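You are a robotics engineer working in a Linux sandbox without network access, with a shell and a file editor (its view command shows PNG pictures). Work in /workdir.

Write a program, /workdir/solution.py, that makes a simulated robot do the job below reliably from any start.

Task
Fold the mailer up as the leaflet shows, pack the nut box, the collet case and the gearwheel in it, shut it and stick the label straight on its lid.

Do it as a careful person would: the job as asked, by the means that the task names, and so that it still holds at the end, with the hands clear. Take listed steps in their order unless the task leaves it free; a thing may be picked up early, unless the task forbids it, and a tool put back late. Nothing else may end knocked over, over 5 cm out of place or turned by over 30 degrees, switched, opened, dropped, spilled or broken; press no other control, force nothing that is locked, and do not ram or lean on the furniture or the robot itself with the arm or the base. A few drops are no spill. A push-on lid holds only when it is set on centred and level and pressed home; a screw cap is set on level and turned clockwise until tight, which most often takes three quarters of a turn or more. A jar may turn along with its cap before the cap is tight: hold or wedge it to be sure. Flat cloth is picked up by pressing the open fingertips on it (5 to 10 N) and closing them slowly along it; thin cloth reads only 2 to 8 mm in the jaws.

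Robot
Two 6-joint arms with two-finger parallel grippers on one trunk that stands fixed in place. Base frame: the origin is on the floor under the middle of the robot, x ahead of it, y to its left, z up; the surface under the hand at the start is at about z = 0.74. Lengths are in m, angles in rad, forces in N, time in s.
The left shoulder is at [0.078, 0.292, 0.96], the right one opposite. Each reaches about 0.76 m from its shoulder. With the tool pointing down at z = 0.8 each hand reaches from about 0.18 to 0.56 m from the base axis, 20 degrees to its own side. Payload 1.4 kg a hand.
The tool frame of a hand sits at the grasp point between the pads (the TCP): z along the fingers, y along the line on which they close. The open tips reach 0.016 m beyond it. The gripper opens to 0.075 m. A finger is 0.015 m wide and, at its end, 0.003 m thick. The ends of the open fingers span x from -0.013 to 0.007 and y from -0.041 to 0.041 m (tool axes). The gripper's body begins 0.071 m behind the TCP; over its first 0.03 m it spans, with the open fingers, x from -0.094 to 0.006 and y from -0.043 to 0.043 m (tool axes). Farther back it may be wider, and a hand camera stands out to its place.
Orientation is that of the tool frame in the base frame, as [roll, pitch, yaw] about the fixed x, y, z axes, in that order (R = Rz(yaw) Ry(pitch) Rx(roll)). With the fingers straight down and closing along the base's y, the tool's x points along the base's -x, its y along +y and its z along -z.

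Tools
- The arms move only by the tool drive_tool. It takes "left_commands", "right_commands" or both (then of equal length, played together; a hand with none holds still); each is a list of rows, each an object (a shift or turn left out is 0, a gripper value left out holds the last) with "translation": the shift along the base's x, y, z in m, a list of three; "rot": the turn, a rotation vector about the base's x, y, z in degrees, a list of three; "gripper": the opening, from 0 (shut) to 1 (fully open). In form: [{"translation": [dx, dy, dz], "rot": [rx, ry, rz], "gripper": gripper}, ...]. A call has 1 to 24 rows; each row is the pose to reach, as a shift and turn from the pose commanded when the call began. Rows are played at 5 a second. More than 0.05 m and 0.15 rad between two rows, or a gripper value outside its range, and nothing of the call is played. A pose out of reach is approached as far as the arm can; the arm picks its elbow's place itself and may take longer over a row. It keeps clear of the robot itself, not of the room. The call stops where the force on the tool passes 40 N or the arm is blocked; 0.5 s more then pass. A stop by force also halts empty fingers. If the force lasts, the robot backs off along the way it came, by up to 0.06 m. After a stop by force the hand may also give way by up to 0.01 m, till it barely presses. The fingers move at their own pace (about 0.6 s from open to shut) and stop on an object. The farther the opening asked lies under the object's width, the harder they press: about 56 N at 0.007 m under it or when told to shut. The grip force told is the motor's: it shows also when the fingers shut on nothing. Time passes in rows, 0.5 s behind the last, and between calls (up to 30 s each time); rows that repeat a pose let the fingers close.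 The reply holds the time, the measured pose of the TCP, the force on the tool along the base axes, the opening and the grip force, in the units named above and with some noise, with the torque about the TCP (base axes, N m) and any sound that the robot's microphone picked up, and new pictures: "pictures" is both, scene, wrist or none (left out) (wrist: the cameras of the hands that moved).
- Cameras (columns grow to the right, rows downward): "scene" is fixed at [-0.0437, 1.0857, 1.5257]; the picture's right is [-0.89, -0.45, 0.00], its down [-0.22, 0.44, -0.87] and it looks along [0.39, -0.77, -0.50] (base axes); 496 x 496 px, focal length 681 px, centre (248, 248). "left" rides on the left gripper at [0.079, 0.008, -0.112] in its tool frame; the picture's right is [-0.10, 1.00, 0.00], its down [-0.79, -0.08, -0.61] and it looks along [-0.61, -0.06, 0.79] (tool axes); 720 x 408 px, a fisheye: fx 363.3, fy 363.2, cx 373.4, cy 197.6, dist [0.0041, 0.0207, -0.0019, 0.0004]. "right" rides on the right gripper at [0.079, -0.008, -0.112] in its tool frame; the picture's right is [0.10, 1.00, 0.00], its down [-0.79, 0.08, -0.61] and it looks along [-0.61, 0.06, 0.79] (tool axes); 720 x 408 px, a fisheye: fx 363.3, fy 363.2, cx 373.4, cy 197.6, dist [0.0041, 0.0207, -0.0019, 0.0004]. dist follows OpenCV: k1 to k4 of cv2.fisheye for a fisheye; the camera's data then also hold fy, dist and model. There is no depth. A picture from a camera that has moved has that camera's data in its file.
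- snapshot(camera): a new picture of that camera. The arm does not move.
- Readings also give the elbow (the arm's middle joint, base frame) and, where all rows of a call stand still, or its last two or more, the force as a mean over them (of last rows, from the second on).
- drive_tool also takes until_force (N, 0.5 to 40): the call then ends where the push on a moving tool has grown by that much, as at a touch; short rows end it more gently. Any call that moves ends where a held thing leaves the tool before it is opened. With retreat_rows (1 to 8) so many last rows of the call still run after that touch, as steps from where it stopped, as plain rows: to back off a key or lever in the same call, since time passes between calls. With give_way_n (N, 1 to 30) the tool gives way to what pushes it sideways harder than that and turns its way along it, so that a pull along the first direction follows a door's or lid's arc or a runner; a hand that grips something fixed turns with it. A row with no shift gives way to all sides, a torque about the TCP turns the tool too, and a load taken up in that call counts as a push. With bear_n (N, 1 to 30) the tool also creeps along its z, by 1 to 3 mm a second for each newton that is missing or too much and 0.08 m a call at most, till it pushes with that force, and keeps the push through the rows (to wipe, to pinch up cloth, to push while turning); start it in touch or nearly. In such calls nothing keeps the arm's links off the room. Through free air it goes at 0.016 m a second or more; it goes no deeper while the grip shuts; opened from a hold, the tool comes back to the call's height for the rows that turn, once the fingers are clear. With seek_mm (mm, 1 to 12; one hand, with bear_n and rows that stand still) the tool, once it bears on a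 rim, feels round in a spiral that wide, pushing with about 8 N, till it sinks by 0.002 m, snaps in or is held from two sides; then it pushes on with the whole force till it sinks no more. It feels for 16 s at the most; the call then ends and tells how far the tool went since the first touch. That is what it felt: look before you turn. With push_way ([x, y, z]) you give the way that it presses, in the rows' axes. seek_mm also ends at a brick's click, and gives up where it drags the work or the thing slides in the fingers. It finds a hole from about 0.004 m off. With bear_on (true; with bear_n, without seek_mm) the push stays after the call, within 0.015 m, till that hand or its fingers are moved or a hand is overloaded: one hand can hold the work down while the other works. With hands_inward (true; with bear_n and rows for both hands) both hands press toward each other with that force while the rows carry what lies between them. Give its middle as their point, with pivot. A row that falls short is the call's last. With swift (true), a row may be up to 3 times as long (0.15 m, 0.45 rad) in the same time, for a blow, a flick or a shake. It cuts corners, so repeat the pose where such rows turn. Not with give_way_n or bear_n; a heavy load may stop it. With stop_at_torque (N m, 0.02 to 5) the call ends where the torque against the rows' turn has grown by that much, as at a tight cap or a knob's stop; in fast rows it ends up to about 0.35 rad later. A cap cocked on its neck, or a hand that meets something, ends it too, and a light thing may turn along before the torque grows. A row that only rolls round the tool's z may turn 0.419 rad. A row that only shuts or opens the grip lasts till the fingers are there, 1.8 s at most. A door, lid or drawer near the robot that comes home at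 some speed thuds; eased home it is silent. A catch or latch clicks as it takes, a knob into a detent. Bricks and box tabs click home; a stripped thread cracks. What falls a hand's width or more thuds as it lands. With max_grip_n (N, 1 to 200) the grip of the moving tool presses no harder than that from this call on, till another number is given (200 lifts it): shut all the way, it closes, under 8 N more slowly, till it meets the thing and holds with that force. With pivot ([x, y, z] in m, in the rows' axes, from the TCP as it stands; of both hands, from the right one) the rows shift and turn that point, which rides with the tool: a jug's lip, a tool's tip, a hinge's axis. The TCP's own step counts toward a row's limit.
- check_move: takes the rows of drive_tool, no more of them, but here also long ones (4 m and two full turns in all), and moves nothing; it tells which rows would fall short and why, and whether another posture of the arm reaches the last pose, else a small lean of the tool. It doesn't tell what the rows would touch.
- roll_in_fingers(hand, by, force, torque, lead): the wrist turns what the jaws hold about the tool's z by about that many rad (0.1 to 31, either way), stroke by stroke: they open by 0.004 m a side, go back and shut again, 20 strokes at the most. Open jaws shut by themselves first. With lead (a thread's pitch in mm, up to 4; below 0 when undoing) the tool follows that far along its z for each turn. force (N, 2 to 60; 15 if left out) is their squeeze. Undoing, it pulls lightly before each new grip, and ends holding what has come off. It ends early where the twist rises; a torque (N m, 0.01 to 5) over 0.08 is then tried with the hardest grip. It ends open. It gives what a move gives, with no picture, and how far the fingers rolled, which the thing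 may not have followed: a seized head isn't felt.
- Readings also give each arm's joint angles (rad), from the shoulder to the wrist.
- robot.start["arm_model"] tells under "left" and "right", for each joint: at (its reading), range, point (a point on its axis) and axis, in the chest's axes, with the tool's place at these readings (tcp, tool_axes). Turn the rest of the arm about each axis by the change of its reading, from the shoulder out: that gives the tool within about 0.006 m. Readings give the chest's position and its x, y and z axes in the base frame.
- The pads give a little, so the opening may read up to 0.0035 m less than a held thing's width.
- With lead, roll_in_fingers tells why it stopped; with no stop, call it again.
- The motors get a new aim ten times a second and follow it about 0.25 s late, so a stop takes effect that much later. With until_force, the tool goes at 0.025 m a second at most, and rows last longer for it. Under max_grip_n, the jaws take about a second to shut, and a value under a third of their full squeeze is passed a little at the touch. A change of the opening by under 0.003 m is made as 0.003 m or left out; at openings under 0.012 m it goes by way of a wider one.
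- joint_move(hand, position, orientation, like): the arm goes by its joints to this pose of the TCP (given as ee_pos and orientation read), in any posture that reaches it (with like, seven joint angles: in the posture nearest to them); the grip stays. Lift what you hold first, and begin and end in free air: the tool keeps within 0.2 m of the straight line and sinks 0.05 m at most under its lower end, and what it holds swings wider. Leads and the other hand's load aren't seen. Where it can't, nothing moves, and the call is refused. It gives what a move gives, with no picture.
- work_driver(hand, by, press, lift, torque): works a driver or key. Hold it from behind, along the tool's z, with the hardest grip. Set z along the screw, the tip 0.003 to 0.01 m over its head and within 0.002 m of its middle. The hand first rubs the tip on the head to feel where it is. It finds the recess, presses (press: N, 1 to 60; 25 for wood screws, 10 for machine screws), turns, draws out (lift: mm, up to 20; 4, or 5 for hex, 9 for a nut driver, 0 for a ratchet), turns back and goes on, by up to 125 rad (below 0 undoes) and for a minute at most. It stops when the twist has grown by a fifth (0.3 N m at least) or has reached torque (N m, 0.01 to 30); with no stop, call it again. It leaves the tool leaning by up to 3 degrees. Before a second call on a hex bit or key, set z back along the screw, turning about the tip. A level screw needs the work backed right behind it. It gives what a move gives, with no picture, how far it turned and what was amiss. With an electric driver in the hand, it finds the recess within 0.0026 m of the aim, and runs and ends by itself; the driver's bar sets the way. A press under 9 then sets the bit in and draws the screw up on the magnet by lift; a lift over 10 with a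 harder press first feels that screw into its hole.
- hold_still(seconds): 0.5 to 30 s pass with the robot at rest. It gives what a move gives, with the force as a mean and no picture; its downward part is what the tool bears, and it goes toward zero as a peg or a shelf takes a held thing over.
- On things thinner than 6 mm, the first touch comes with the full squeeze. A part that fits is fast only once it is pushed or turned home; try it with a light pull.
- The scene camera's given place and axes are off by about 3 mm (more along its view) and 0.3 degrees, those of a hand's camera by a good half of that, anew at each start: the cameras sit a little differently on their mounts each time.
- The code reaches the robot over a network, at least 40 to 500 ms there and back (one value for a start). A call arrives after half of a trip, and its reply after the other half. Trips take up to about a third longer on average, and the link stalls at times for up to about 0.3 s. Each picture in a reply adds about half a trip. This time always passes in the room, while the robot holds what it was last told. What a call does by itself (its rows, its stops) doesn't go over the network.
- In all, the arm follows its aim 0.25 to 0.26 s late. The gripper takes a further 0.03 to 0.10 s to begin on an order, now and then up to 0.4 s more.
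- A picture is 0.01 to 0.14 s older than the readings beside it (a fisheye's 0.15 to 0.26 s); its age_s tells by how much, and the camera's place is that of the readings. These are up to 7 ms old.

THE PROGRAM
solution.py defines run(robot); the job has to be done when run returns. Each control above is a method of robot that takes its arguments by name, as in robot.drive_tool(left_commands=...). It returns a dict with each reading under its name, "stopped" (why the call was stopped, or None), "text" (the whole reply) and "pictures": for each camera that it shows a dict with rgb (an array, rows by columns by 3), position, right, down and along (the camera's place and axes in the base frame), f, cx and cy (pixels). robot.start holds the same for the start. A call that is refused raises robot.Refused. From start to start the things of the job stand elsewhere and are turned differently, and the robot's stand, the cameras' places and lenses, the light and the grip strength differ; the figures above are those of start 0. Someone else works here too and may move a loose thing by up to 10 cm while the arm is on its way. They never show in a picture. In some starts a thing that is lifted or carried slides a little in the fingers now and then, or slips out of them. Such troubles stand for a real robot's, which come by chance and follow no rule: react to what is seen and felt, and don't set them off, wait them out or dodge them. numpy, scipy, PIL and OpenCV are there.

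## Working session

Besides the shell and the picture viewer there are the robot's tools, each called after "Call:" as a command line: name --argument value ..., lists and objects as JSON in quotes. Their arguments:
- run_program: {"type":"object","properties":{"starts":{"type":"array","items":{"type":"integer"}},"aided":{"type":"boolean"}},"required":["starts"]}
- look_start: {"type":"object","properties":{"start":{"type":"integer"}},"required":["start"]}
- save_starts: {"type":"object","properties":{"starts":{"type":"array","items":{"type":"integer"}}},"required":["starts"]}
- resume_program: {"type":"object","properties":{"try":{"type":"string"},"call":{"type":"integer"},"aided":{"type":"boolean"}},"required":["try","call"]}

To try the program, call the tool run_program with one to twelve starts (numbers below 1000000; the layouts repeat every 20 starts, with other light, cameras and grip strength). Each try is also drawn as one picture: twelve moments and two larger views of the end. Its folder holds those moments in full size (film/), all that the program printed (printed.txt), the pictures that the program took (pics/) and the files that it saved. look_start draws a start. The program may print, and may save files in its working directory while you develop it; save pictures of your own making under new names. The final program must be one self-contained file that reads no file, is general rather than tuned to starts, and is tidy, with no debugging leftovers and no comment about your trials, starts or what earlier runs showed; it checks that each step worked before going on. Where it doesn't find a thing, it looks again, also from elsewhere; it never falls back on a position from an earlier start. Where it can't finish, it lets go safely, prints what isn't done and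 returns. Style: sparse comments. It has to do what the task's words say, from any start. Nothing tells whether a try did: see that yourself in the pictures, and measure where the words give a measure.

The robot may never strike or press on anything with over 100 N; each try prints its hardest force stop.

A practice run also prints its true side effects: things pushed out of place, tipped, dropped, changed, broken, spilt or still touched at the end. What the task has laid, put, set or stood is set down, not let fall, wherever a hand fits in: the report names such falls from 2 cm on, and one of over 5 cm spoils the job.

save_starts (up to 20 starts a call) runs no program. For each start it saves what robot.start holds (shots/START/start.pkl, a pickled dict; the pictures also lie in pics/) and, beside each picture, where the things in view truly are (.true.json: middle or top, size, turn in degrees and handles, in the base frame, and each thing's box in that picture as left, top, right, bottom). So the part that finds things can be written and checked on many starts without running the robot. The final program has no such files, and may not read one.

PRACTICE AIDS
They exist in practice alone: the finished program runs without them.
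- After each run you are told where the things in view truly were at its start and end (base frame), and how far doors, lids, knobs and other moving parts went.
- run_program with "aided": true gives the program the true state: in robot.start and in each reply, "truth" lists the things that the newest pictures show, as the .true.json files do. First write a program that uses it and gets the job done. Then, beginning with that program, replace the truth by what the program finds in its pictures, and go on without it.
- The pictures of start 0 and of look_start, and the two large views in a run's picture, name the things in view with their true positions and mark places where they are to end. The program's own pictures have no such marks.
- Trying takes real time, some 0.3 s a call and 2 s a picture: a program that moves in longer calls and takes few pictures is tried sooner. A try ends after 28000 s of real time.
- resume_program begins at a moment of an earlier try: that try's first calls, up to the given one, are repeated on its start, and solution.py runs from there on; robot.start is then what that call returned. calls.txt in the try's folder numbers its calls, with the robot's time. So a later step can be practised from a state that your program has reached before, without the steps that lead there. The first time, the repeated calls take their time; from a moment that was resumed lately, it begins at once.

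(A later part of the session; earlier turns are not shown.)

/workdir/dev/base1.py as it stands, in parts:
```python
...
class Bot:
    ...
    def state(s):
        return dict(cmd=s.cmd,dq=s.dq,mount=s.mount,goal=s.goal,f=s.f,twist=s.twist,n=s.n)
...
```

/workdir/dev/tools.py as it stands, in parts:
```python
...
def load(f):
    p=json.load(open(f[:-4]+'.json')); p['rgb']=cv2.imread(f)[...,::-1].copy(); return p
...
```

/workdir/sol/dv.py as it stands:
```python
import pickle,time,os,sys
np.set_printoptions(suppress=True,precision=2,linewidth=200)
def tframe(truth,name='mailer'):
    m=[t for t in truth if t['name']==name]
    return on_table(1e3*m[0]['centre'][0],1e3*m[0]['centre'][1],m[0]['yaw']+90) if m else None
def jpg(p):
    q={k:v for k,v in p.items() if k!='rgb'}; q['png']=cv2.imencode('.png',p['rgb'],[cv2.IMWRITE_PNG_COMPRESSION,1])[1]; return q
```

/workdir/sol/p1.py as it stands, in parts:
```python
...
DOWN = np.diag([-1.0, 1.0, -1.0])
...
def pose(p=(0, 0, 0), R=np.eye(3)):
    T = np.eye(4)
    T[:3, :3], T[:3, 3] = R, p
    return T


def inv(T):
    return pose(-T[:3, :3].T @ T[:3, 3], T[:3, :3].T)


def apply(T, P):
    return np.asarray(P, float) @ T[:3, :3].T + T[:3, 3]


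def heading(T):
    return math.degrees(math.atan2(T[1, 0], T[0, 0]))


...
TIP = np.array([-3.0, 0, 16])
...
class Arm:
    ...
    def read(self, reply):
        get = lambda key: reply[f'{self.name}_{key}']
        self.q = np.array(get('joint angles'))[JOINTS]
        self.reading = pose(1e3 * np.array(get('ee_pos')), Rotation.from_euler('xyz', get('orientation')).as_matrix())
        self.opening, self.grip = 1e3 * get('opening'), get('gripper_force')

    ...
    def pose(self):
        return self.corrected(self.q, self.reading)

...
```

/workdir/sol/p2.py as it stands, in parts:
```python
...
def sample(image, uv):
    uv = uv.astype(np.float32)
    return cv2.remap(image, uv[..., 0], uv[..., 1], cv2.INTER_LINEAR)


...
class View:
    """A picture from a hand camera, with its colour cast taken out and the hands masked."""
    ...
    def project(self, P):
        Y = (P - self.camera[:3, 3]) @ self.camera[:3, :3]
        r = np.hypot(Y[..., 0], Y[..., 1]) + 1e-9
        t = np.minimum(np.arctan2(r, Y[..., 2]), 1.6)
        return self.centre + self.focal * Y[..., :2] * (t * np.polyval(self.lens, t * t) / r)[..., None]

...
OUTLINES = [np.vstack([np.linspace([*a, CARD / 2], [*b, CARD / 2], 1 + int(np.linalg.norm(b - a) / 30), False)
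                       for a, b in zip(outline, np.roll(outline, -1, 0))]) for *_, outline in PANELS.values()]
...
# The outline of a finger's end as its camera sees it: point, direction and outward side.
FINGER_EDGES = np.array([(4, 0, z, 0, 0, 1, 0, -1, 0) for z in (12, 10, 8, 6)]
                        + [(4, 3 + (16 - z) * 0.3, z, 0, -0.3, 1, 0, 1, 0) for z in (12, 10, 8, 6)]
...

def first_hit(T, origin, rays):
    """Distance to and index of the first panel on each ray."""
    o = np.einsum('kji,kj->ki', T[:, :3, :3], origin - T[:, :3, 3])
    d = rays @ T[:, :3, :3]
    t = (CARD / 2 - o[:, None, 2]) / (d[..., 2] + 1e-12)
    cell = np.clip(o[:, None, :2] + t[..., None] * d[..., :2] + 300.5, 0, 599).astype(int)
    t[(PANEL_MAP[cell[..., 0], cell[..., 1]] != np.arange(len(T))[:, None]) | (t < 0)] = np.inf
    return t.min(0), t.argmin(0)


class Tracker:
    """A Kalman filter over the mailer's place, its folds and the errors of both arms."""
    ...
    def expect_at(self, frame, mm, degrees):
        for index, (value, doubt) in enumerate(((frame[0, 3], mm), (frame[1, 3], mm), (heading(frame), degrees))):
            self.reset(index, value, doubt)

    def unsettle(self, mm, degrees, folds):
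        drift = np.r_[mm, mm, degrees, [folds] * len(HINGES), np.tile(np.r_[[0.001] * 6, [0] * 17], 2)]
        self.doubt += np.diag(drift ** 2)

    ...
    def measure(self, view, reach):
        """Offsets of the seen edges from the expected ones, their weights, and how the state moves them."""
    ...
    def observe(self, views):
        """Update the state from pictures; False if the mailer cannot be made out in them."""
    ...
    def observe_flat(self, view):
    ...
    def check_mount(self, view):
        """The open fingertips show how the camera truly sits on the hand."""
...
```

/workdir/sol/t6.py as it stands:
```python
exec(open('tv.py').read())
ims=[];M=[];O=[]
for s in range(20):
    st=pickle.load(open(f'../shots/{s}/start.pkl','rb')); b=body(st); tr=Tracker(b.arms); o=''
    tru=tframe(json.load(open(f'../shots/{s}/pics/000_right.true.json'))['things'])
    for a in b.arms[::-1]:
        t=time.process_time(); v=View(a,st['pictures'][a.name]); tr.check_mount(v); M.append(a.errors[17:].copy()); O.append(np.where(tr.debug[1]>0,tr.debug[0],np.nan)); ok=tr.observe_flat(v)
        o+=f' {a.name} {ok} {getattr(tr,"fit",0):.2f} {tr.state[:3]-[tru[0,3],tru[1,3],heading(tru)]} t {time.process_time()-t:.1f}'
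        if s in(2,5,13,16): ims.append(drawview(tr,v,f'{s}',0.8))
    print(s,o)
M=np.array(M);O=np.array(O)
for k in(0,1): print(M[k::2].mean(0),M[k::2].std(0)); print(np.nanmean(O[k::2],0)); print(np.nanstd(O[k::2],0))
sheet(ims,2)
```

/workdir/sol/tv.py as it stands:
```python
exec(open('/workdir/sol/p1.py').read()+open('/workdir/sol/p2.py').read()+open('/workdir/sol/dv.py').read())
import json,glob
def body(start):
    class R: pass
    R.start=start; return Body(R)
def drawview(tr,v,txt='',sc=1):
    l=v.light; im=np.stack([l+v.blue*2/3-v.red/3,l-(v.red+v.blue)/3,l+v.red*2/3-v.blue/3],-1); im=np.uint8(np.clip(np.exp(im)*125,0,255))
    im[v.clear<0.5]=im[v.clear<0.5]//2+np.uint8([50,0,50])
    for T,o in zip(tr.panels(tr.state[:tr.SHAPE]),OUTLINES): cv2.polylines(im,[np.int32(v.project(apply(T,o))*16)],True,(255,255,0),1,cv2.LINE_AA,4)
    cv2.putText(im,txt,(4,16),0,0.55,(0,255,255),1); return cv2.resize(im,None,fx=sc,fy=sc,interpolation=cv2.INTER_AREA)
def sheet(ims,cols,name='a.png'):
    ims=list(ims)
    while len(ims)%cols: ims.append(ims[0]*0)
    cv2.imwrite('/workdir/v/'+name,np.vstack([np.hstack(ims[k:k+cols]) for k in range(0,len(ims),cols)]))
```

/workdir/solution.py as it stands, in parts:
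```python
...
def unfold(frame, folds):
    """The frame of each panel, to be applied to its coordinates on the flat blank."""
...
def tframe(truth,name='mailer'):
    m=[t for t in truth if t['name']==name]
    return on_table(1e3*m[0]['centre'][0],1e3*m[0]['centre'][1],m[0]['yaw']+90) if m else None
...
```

View /workdir/v/a.png

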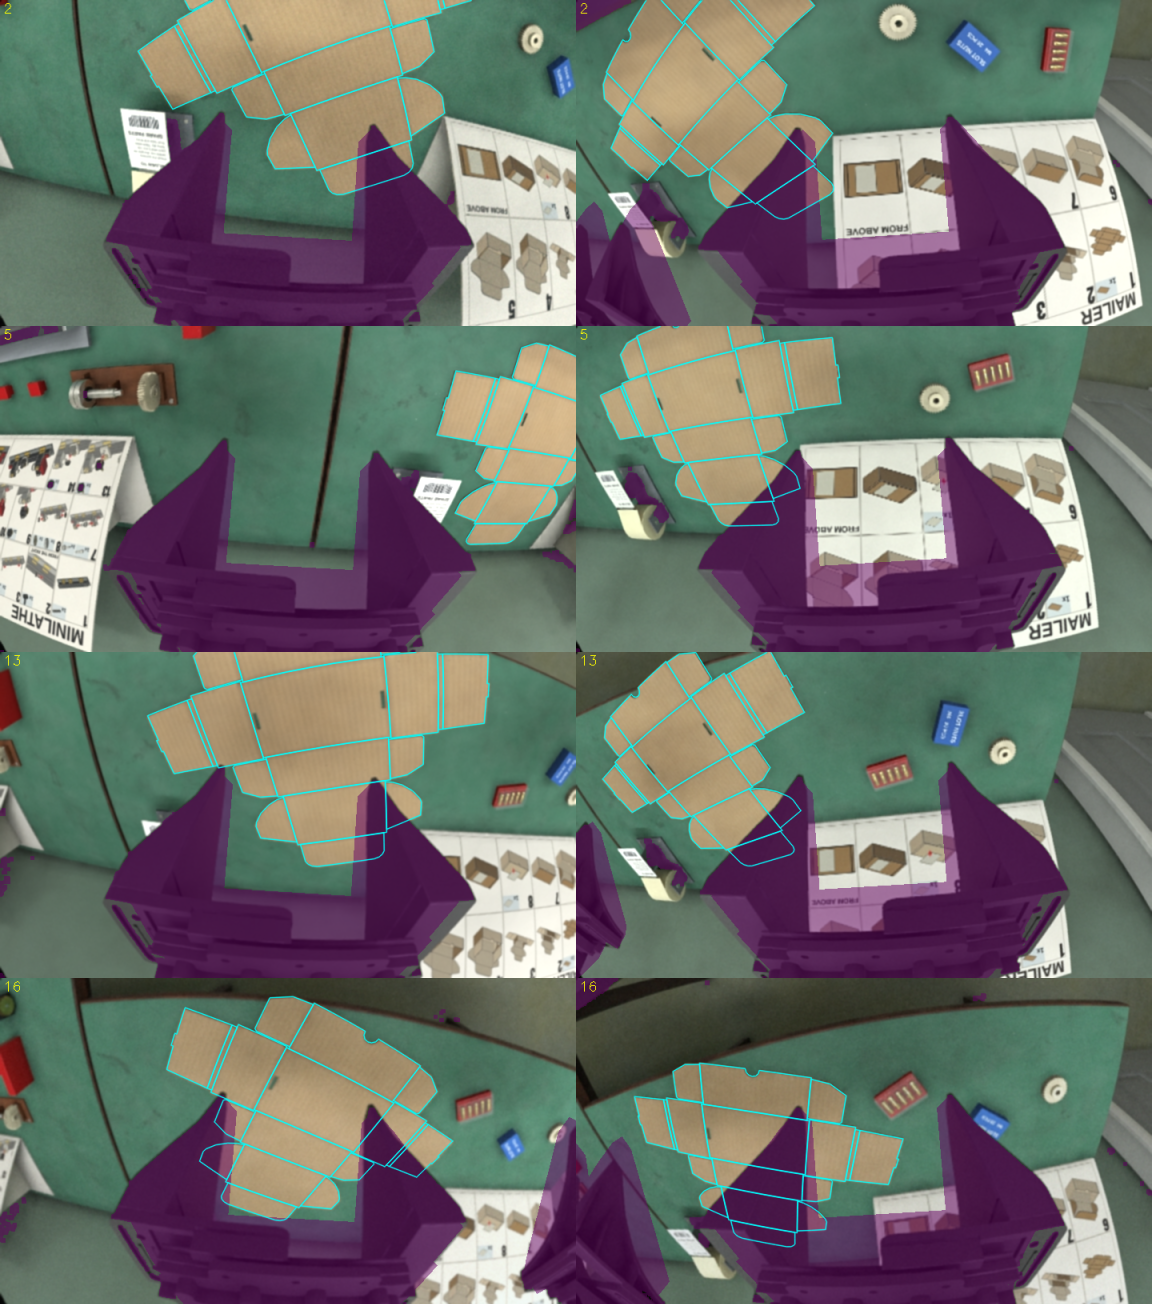

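```bash
cd /workdir/sol; cat > t7.py <<'E'
exec(open('tv.py').read())
acc={}
for s in range(20):
    st=pickle.load(open(f'../shots/{s}/start.pkl','rb')); b=body(st)
    for a in b.arms:
        v=View(a,st['pictures'][a.name]); v.camera=v.mount
        for sg in(1,-1):
            Y,Z=np.meshgrid(np.arange(-10,20,0.1),np.arange(22,-15,-0.1)); P=np.stack([Y*0+4,sg*(Y+v.opening/2),Z],-1)
            im=sample(np.exp(v.light),v.project(P)); bg=np.median(im[:20]); fg=np.median(im[250:300,130:160])
            if bg<1.8*fg or im[:25].std()>0.1*bg: continue
            acc.setdefault(sg*a.side,[]).append((im-fg)/(bg-fg))
o=[]
for k,L in acc.items():
    sh=[]
    for im in L:
        m=cv2.connectedComponents(np.uint8(im<0.5))[1]; m=m==m[280,140]; top=np.argmax(m.any(1)); c=np.nonzero(m[top+15])[0].mean(); sh.append((c,top))
    sh=np.array(sh); print(k,len(L),'apex y,z',sh[:,0].mean()/10-10,22-sh[:,1].mean()/10,sh.std(0)/10)
    m=np.median([cv2.warpAffine(im,np.float32([[1,0,sh[:,0].mean()-c],[0,1,sh[:,1].mean()-t]]),im.shape[::-1],borderMode=cv2.BORDER_REPLICATE) for im,(c,t) in zip(L,sh)],0); o.append(np.uint8(np.clip(m,0,1)*255))
    for z in(15,14,13,12,10,8,6,4,2,0,-4,-8): r=np.nonzero(m[int((22-z)*10)]<0.5)[0]; print('  ',z,(r[[0,-1]]/10-10) if len(r) else '')
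cv2.imwrite('../v/a.png',np.hstack(o))
E
python3 t7.py
```

```text
-1 19 apex y,z 2.0657894736842106 18.110526315789475 [1.09 2.22]
   15 [-0.3  3.9]
   14 [-0.7  4.1]
   13 [-1.   4.3]
   12 [-1.4  4.5]
   10 [-2.1  4.8]
   8 [-2.8  5.2]
   6 [-3.5  5.6]
   4 [-4.2  5.9]
   2 [-4.9  6.2]
   0 [-5.4  6.7]
   -4 [-6.2  7.3]
   -8 [-7.1  8.1]
1 18 apex y,z 2.3611111111111107 18.616666666666667 [1.5  2.03]
   15 [0.2 4.2]
   14 [0.  4.4]
   13 [-0.3  4.6]
   12 [-0.5  4.8]
   10 [-1.   5.2]
   8 [-1.4  5.5]
   6 [-1.9  5.9]
   4 [-2.3  6.3]
   2 [-2.8  6.6]
   0 [-3.1  7. ]
   -4 [-3.6  7.6]
   -8 [-4.3  8.4]
```

```bash
cd /workdir/sol; python3 - <<'E'
s=open('p2.py').read()
a=s.index('FINGER_EDGES = '); b=s.index('def first_hit')
s=s[:a]+'''FINGER_EDGES = np.array([(x, 0.2, 16, 1, 0, 0, 0, -1, 0) for x in (1, -1, -3, -5)]
                        + [(4, 6.87 - 0.185 * z, z, 0, -0.18, 1, 0, 1, 0) for z in (14, 12, 10, 8)]
                        + [(4, y, 18.3, 0, 1, 0, 0, 0, 1) for y in (1.8, 2.1, 2.4)])


'''+s[b:]
open('p2.py','w').write(s)
E
python3 t6.py | tail -6
cat > t8.py <<'E'
exec(open('tv.py').read())
for s in(3,9,14):
    d=pickle.load(open(f'../runs/096_start{s}/arm.pkl','rb')); st=pickle.load(open(f'../shots/{s}/start.pkl','rb')); b=body(st); tr=Tracker(b.arms)
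    for a in b.arms[::-1]: v=View(a,st['pictures'][a.name]); tr.check_mount(v); tr.observe_flat(v); print('mount',a.errors[17:20],np.sqrt(np.diag(tr.doubt))[tr.slots[a][17:20]])
    D=d['D']; order=[i+k for i in np.random.default_rng(0).permutation(35) for k in(0,36) if i+k<len(D)]; E=[]
    for i in order:
        e=D[i]; a=getattr(b,e['h']); a.q=e['q']; a.reading=e['T']; a.opening=0; a.other.reading=pose([260,a.other.side*420,1000],DOWN)
        v=View(a,dict(e['p'],rgb=cv2.imdecode(e['p']['png'],1))); p0=apply(inv(tr.frame)@a.pose(),TIP); tr.unsettle(0,0,0)
        ok=tr.observe_flat(v) if len(E)<6 else tr.observe([v]); E.append((np.linalg.norm(apply(inv(tr.frame)@a.pose(),TIP)-p0),tr.fit))
        if len(E) in(4,8,16): print('  ',len(E),tr.state[:3]-[d['F'][0,3],d['F'][1,3],heading(d['F'])])
    E=np.array(E); print(s,E[:,0].round(1),'min fit',E[:,1].min(),tr.state[:3]-[d['F'][0,3],d['F'][1,3],heading(d['F'])],tr.state[3:19]); print([a.errors[17:20] for a in b.arms[::-1]])
E
python3 t8.py
```

```text
[ 0.11  0.7   0.26 -0.    0.    0.  ] [1.18 0.99 1.76 0.   0.   0.  ]
[ 0.25  0.23  0.28  0.22  0.34  0.33  0.29  0.26 -0.51 -0.22 -0.    0.02 -0.05 -0.05 -0.12 -0.04 -0.02 -0.09 -0.11 -0.3   0.09  0.22]
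[0.12 0.1  0.14 0.2  0.17 0.15 0.15 0.15 0.2  0.12 0.14 0.17 0.09 0.14 0.18 0.12 0.17 0.11 0.11 0.3  0.44 0.34]
[ 0.57 -0.03  1.54  0.    0.   -0.  ] [1.47 1.25 2.35 0.   0.   0.  ]
[ 0.03  0.05 -0.01 -0.08 -0.06  0.02 -0.01  0.01 -0.24 -0.02  0.13  0.25  0.23  0.27  0.1   0.33  0.32  0.25  0.24 -0.51 -0.25 -0.05]
[0.21 0.14 0.16 0.2  0.2  0.29 0.16 0.16 0.18 0.15 0.15 0.12 0.11 0.13 0.13 0.15 0.16 0.11 0.07 0.11 0.1  0.13]
mount [ 1.24 -0.18  2.26] [0.46 0.45 0.38]
mount [-1.13 -0.27  5.73] [0.46 0.44 0.37]
   4 [-3.19 12.02  1.14]
   8 [-3.61 12.48  1.19]
   16 [-3.9  12.5   1.21]
3 [8.5 2.4 1.3 3.4 0.7 0.4 0.6 0.9 0.7 0.7 0.6 0.1 0.4 0.5 1.  0.8 0.7 0.4 0.5 0.1 0.8 0.3 0.4 0.4 0.4 0.2 0.4 0.3 0.8 0.8 0.6 0.7 0.6 0.6 0.2] min fit 0.7638190954773869 [-3.24 12.66  1.23] [-0.2   0.39 -0.    0.66  0.14 -0.02 -0.19 -0.04 -0.   -0.03 -0.44 -0.08  0.15  0.04  0.06  0.1 ]
[array([ 1.31, -0.24,  2.26]), array([-1.77, -0.38,  5.1 ])]
mount [0.38 2.03 3.53] [0.46 0.45 0.37]
mount [ 1.25  0.49 -4.8 ] [0.48 0.47 0.42]
   4 [-2.6  -6.82 -0.36]
   8 [-3.36 -6.62 -0.37]
   16 [-3.86 -6.62 -0.4 ]
9 [4.7 2.2 5.3 1.6 0.6 0.4 1.1 0.7 1.6 1.1 1.6 0.6 2.3 1.1 0.7 1.4 1.3 1.5 1.4 0.5 0.3 1.  0.8 0.9 1.7 0.4 0.6 0.7 1.1 0.9 0.9 0.8 1.4 1.5 0.7 1.  1.3 1.2 0.9 0.2 1.2 1.4 1.  0.4 0.5 1.1 0.9 1.2 1.1
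 0.4 0.7 0.5 1.  0.4 0.3 0.3 0.5 0.5 0.3 0.7 0.6 0.5 0.8 0.2 0.9 0.4 0.2 0.7 0.8 0.4] min fit 0.7079646017699115 [-3.86 -4.52 -0.41] [-0.44  0.61 -0.42 -0.11 -0.28 -0.28  0.    0.03  0.11  0.11 -0.46 -0.37  0.03  0.03  0.1   0.2 ]
[array([0.58, 1.61, 2.9 ]), array([ 0.97,  0.06, -5.84])]
mount [-1.    1.88  1.85] [0.47 0.45 0.38]
mount [-1.41 -1.48  2.96] [0.46 0.44 0.37]
   4 [-4.36 -2.   -0.94]
   8 [-5.47 -2.18 -0.9 ]
   16 [-5.99 -2.19 -1.15]
14 [4.6 1.9 1.6 2.7 0.7 0.8 0.8 0.3 0.7 1.4 1.2 1.7 0.9 1.7 0.6 0.5 0.3 0.7 0.5 0.5 0.5 1.3 1.1 1.2 0.8 0.4 0.4 0.6 1.2 0.8 0.6 1.7 1.4 1.5 0.6 0.4 0.9 0.7 1.4 1.2 0.9 0.4 1.1 0.5 1.9 0.9 0.9 1.1 0.6
 1.  0.3 0.4 1.1 0.2 1.  0.9 0.2 0.8 0.4 0.7 0.8 1.4 0.6 1.1 0.4 0.7 0.3 0.6 0.5 0.8] min fit 0.6153846153846154 [-5.55 -2.25 -1.27] [ 0.15  0.37 -0.34 -0.05 -0.6  -0.37  0.03  0.08  0.18  0.18 -0.03 -0.57 -0.19 -0.05  0.   -0.02]
[array([-0.64,  1.78,  1.38]), array([-1.48, -1.54,  2.95])]
```

```bash
cd /workdir/sol; cat >> tv.py <<'E'
def drawedges(tr,v,im,reach=4):
    keep={}; orig=v.profiles
    def spy(image,uv,n,r): keep['uv'],keep['n']=uv,n; return orig(image,uv,n,r)
    v.profiles=spy; off,w,J,outer=tr.measure(v,reach); del v.profiles
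    if not len(off): return im
    for u,n,o,k,ou in zip(keep['uv'],keep['n'],off,w,outer):
        c=(0,0,255) if k==0 else (0,255,0) if k==1 and abs(o)<2 else (0,160,255) if k==1 else (255,100,0)
        if k or ou: cv2.circle(im,tuple(np.int32((u+n*o*(k>0))*16)),20,c,-1,cv2.LINE_AA,4)
    return im
E
cat > t9.py <<'E'
exec(open('tv.py').read())
ims=[]
for s in(14,0):
    st=pickle.load(open(f'../shots/{s}/start.pkl','rb')); b=body(st); tr=Tracker(b.arms); a=b.right
    v=View(a,st['pictures'][a.name]); tr.check_mount(v); tr.observe_flat(v); ims+=[drawedges(tr,v,st['pictures'][a.name]['rgb'][...,::-1].copy()),cv2.cvtColor(np.uint8(127+127*v.card*v.clear),8)]
sheet(ims,2)
E
python3 t9.py
```

```text
(no output)
```

View /workdir/v/a.png

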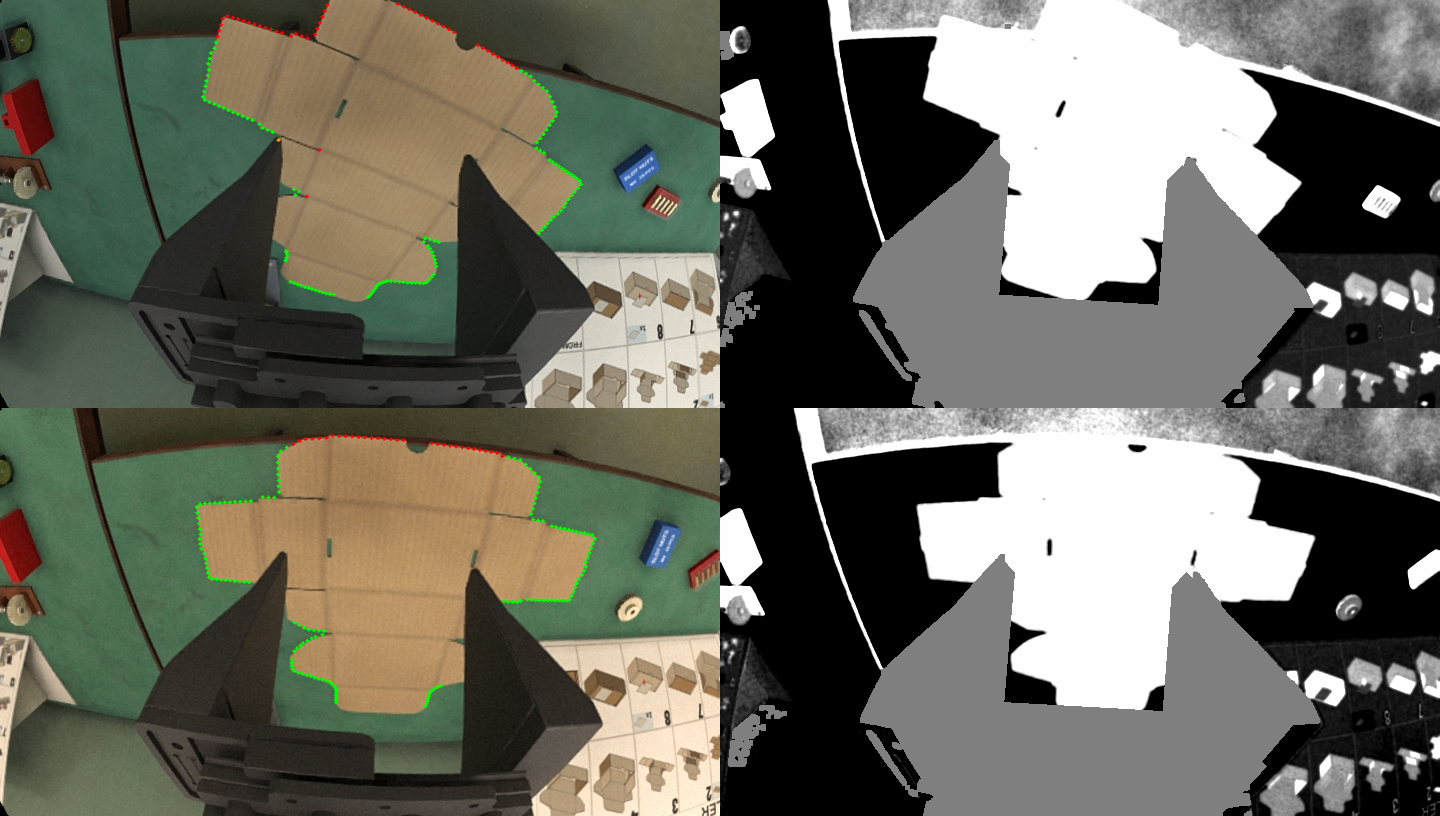

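```bash
cd /workdir/sol; cat >> tv.py <<'E'
NAMES={'front wall':'front','back wall':'back','lid':'lid','tuck flap':'flap'}
for _w in('left','right'): NAMES.update({f'{_w} {a}':f'{_w} {b}' for a,b in(('front ear',)*2,('back ear',)*2,('outer wall','outer'),('wall top','top'),('inner wall','inner'),('lid wing','wing'))})
def oldlogs(pat):
    folds={}; F=None
    for f in sorted(glob.glob(f'/workdir/runs/{pat}/log.pkl')):
        d=pickle.load(open(f,'rb')); cps=sorted(glob.glob(f[:-7]+'solution.py')); ns={}
        src=open(cps[0]).read()
        if 'CP=pickle' in src:
            exec('import pickle,base64\n'+[l for l in src.split('\n') if l.startswith('CP=')][0],ns); fo=ns['CP'].get('folds',{})
            folds={({'L':'left ','R':'right '}[k[-1]]+k[:-1] if k[-1] in'LR' else k):v for k,v in fo.items()}
        else: folds={}
        for i,e in enumerate(d['log']):
            seen={NAMES[t['name'][7:]]:t['now'] for t in e['truth'] or [] if t['name'][7:] in NAMES and 'now' in t}; folds=dict(folds,**seen); F2=tframe(e['truth'] or []); F=F if F2 is None else F2
            tilt=[t['tilt'] for t in e['truth'] or [] if t['name']=='mailer']
            for c,p in e['pics'].items():
                if c!='scene': yield f.split('/')[-2],i,c,p,e['r'],F,folds,seen,(tilt or [0])[0]
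def calibrated(s):
    d=pickle.load(open(f'../runs/096_start{s}/arm.pkl','rb')); st=pickle.load(open(f'../shots/{s}/start.pkl','rb')); b=body(st); tr=Tracker(b.arms); tr.expect_at(d['F'],1,0.4)
    for a in b.arms[::-1]: v=View(a,st['pictures'][a.name]); tr.check_mount(v); tr.observe_flat(v)
    for e in d['D'][::5]:
        a=getattr(b,e['h']); a.q=e['q']; a.reading=e['T']; a.opening=0; a.other.reading=pose([260,a.other.side*420,1000],DOWN)
        tr.observe_flat(View(a,dict(e['p'],rgb=cv2.imdecode(e['p']['png'],1))))
    return b,tr
E
cat > t10.py <<'E'
exec(open('tv.py').read())
b,tr=calibrated(9); H=np.zeros((2,4,120,120))
for k,(r,i,c,p,rd,F,folds,seen,tilt) in enumerate(oldlogs('0[6-9]?_start9')):
    if k%3 or tilt>2: continue
    for a in b.arms: a.read(rd)
    v=View(getattr(b,c),p); im=np.zeros(v.card.shape,np.uint8)
    for T,o in zip(unfold(F,folds).values(),OUTLINES): cv2.fillPoly(im,[np.int32(v.project(apply(T,o)))],1)
    for j,m in enumerate((cv2.erode(im,np.ones((25,25)))>0,cv2.dilate(im,np.ones((45,45)))==0)):
        m=m&(v.clear>0.5); L=np.digitize(v.light[m],[-1.2,-0.7,-0.2])
        for l in range(4): H[j,l]+=np.histogram2d(-v.blue[m][L==l],v.red[m][L==l],120,[[-0.3,0.9],[-0.6,0.6]])[0]
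o=[]
for l in range(4):
    im=np.zeros((120,120,3)); im[...,2]=np.log1p(H[0,l]); im[...,1]=np.log1p(H[1,l]); im=cv2.resize(np.uint8(np.clip((im-2)/8,0,1)*255),None,fx=3.5,fy=3.5,interpolation=0)
    for t in np.arange(0,121,10): cv2.line(im,(int(t*3.5),0),(int(t*3.5),420),(200,200,200) if t==60 else(70,70,70)); cv2.line(im,(0,int(t*3.5)),(420,int(t*3.5)),(200,200,200) if t==30 else(70,70,70))
    o.append(im)
sheet(o,4)
E
python3 t10.py
```

```text
(no output)
```

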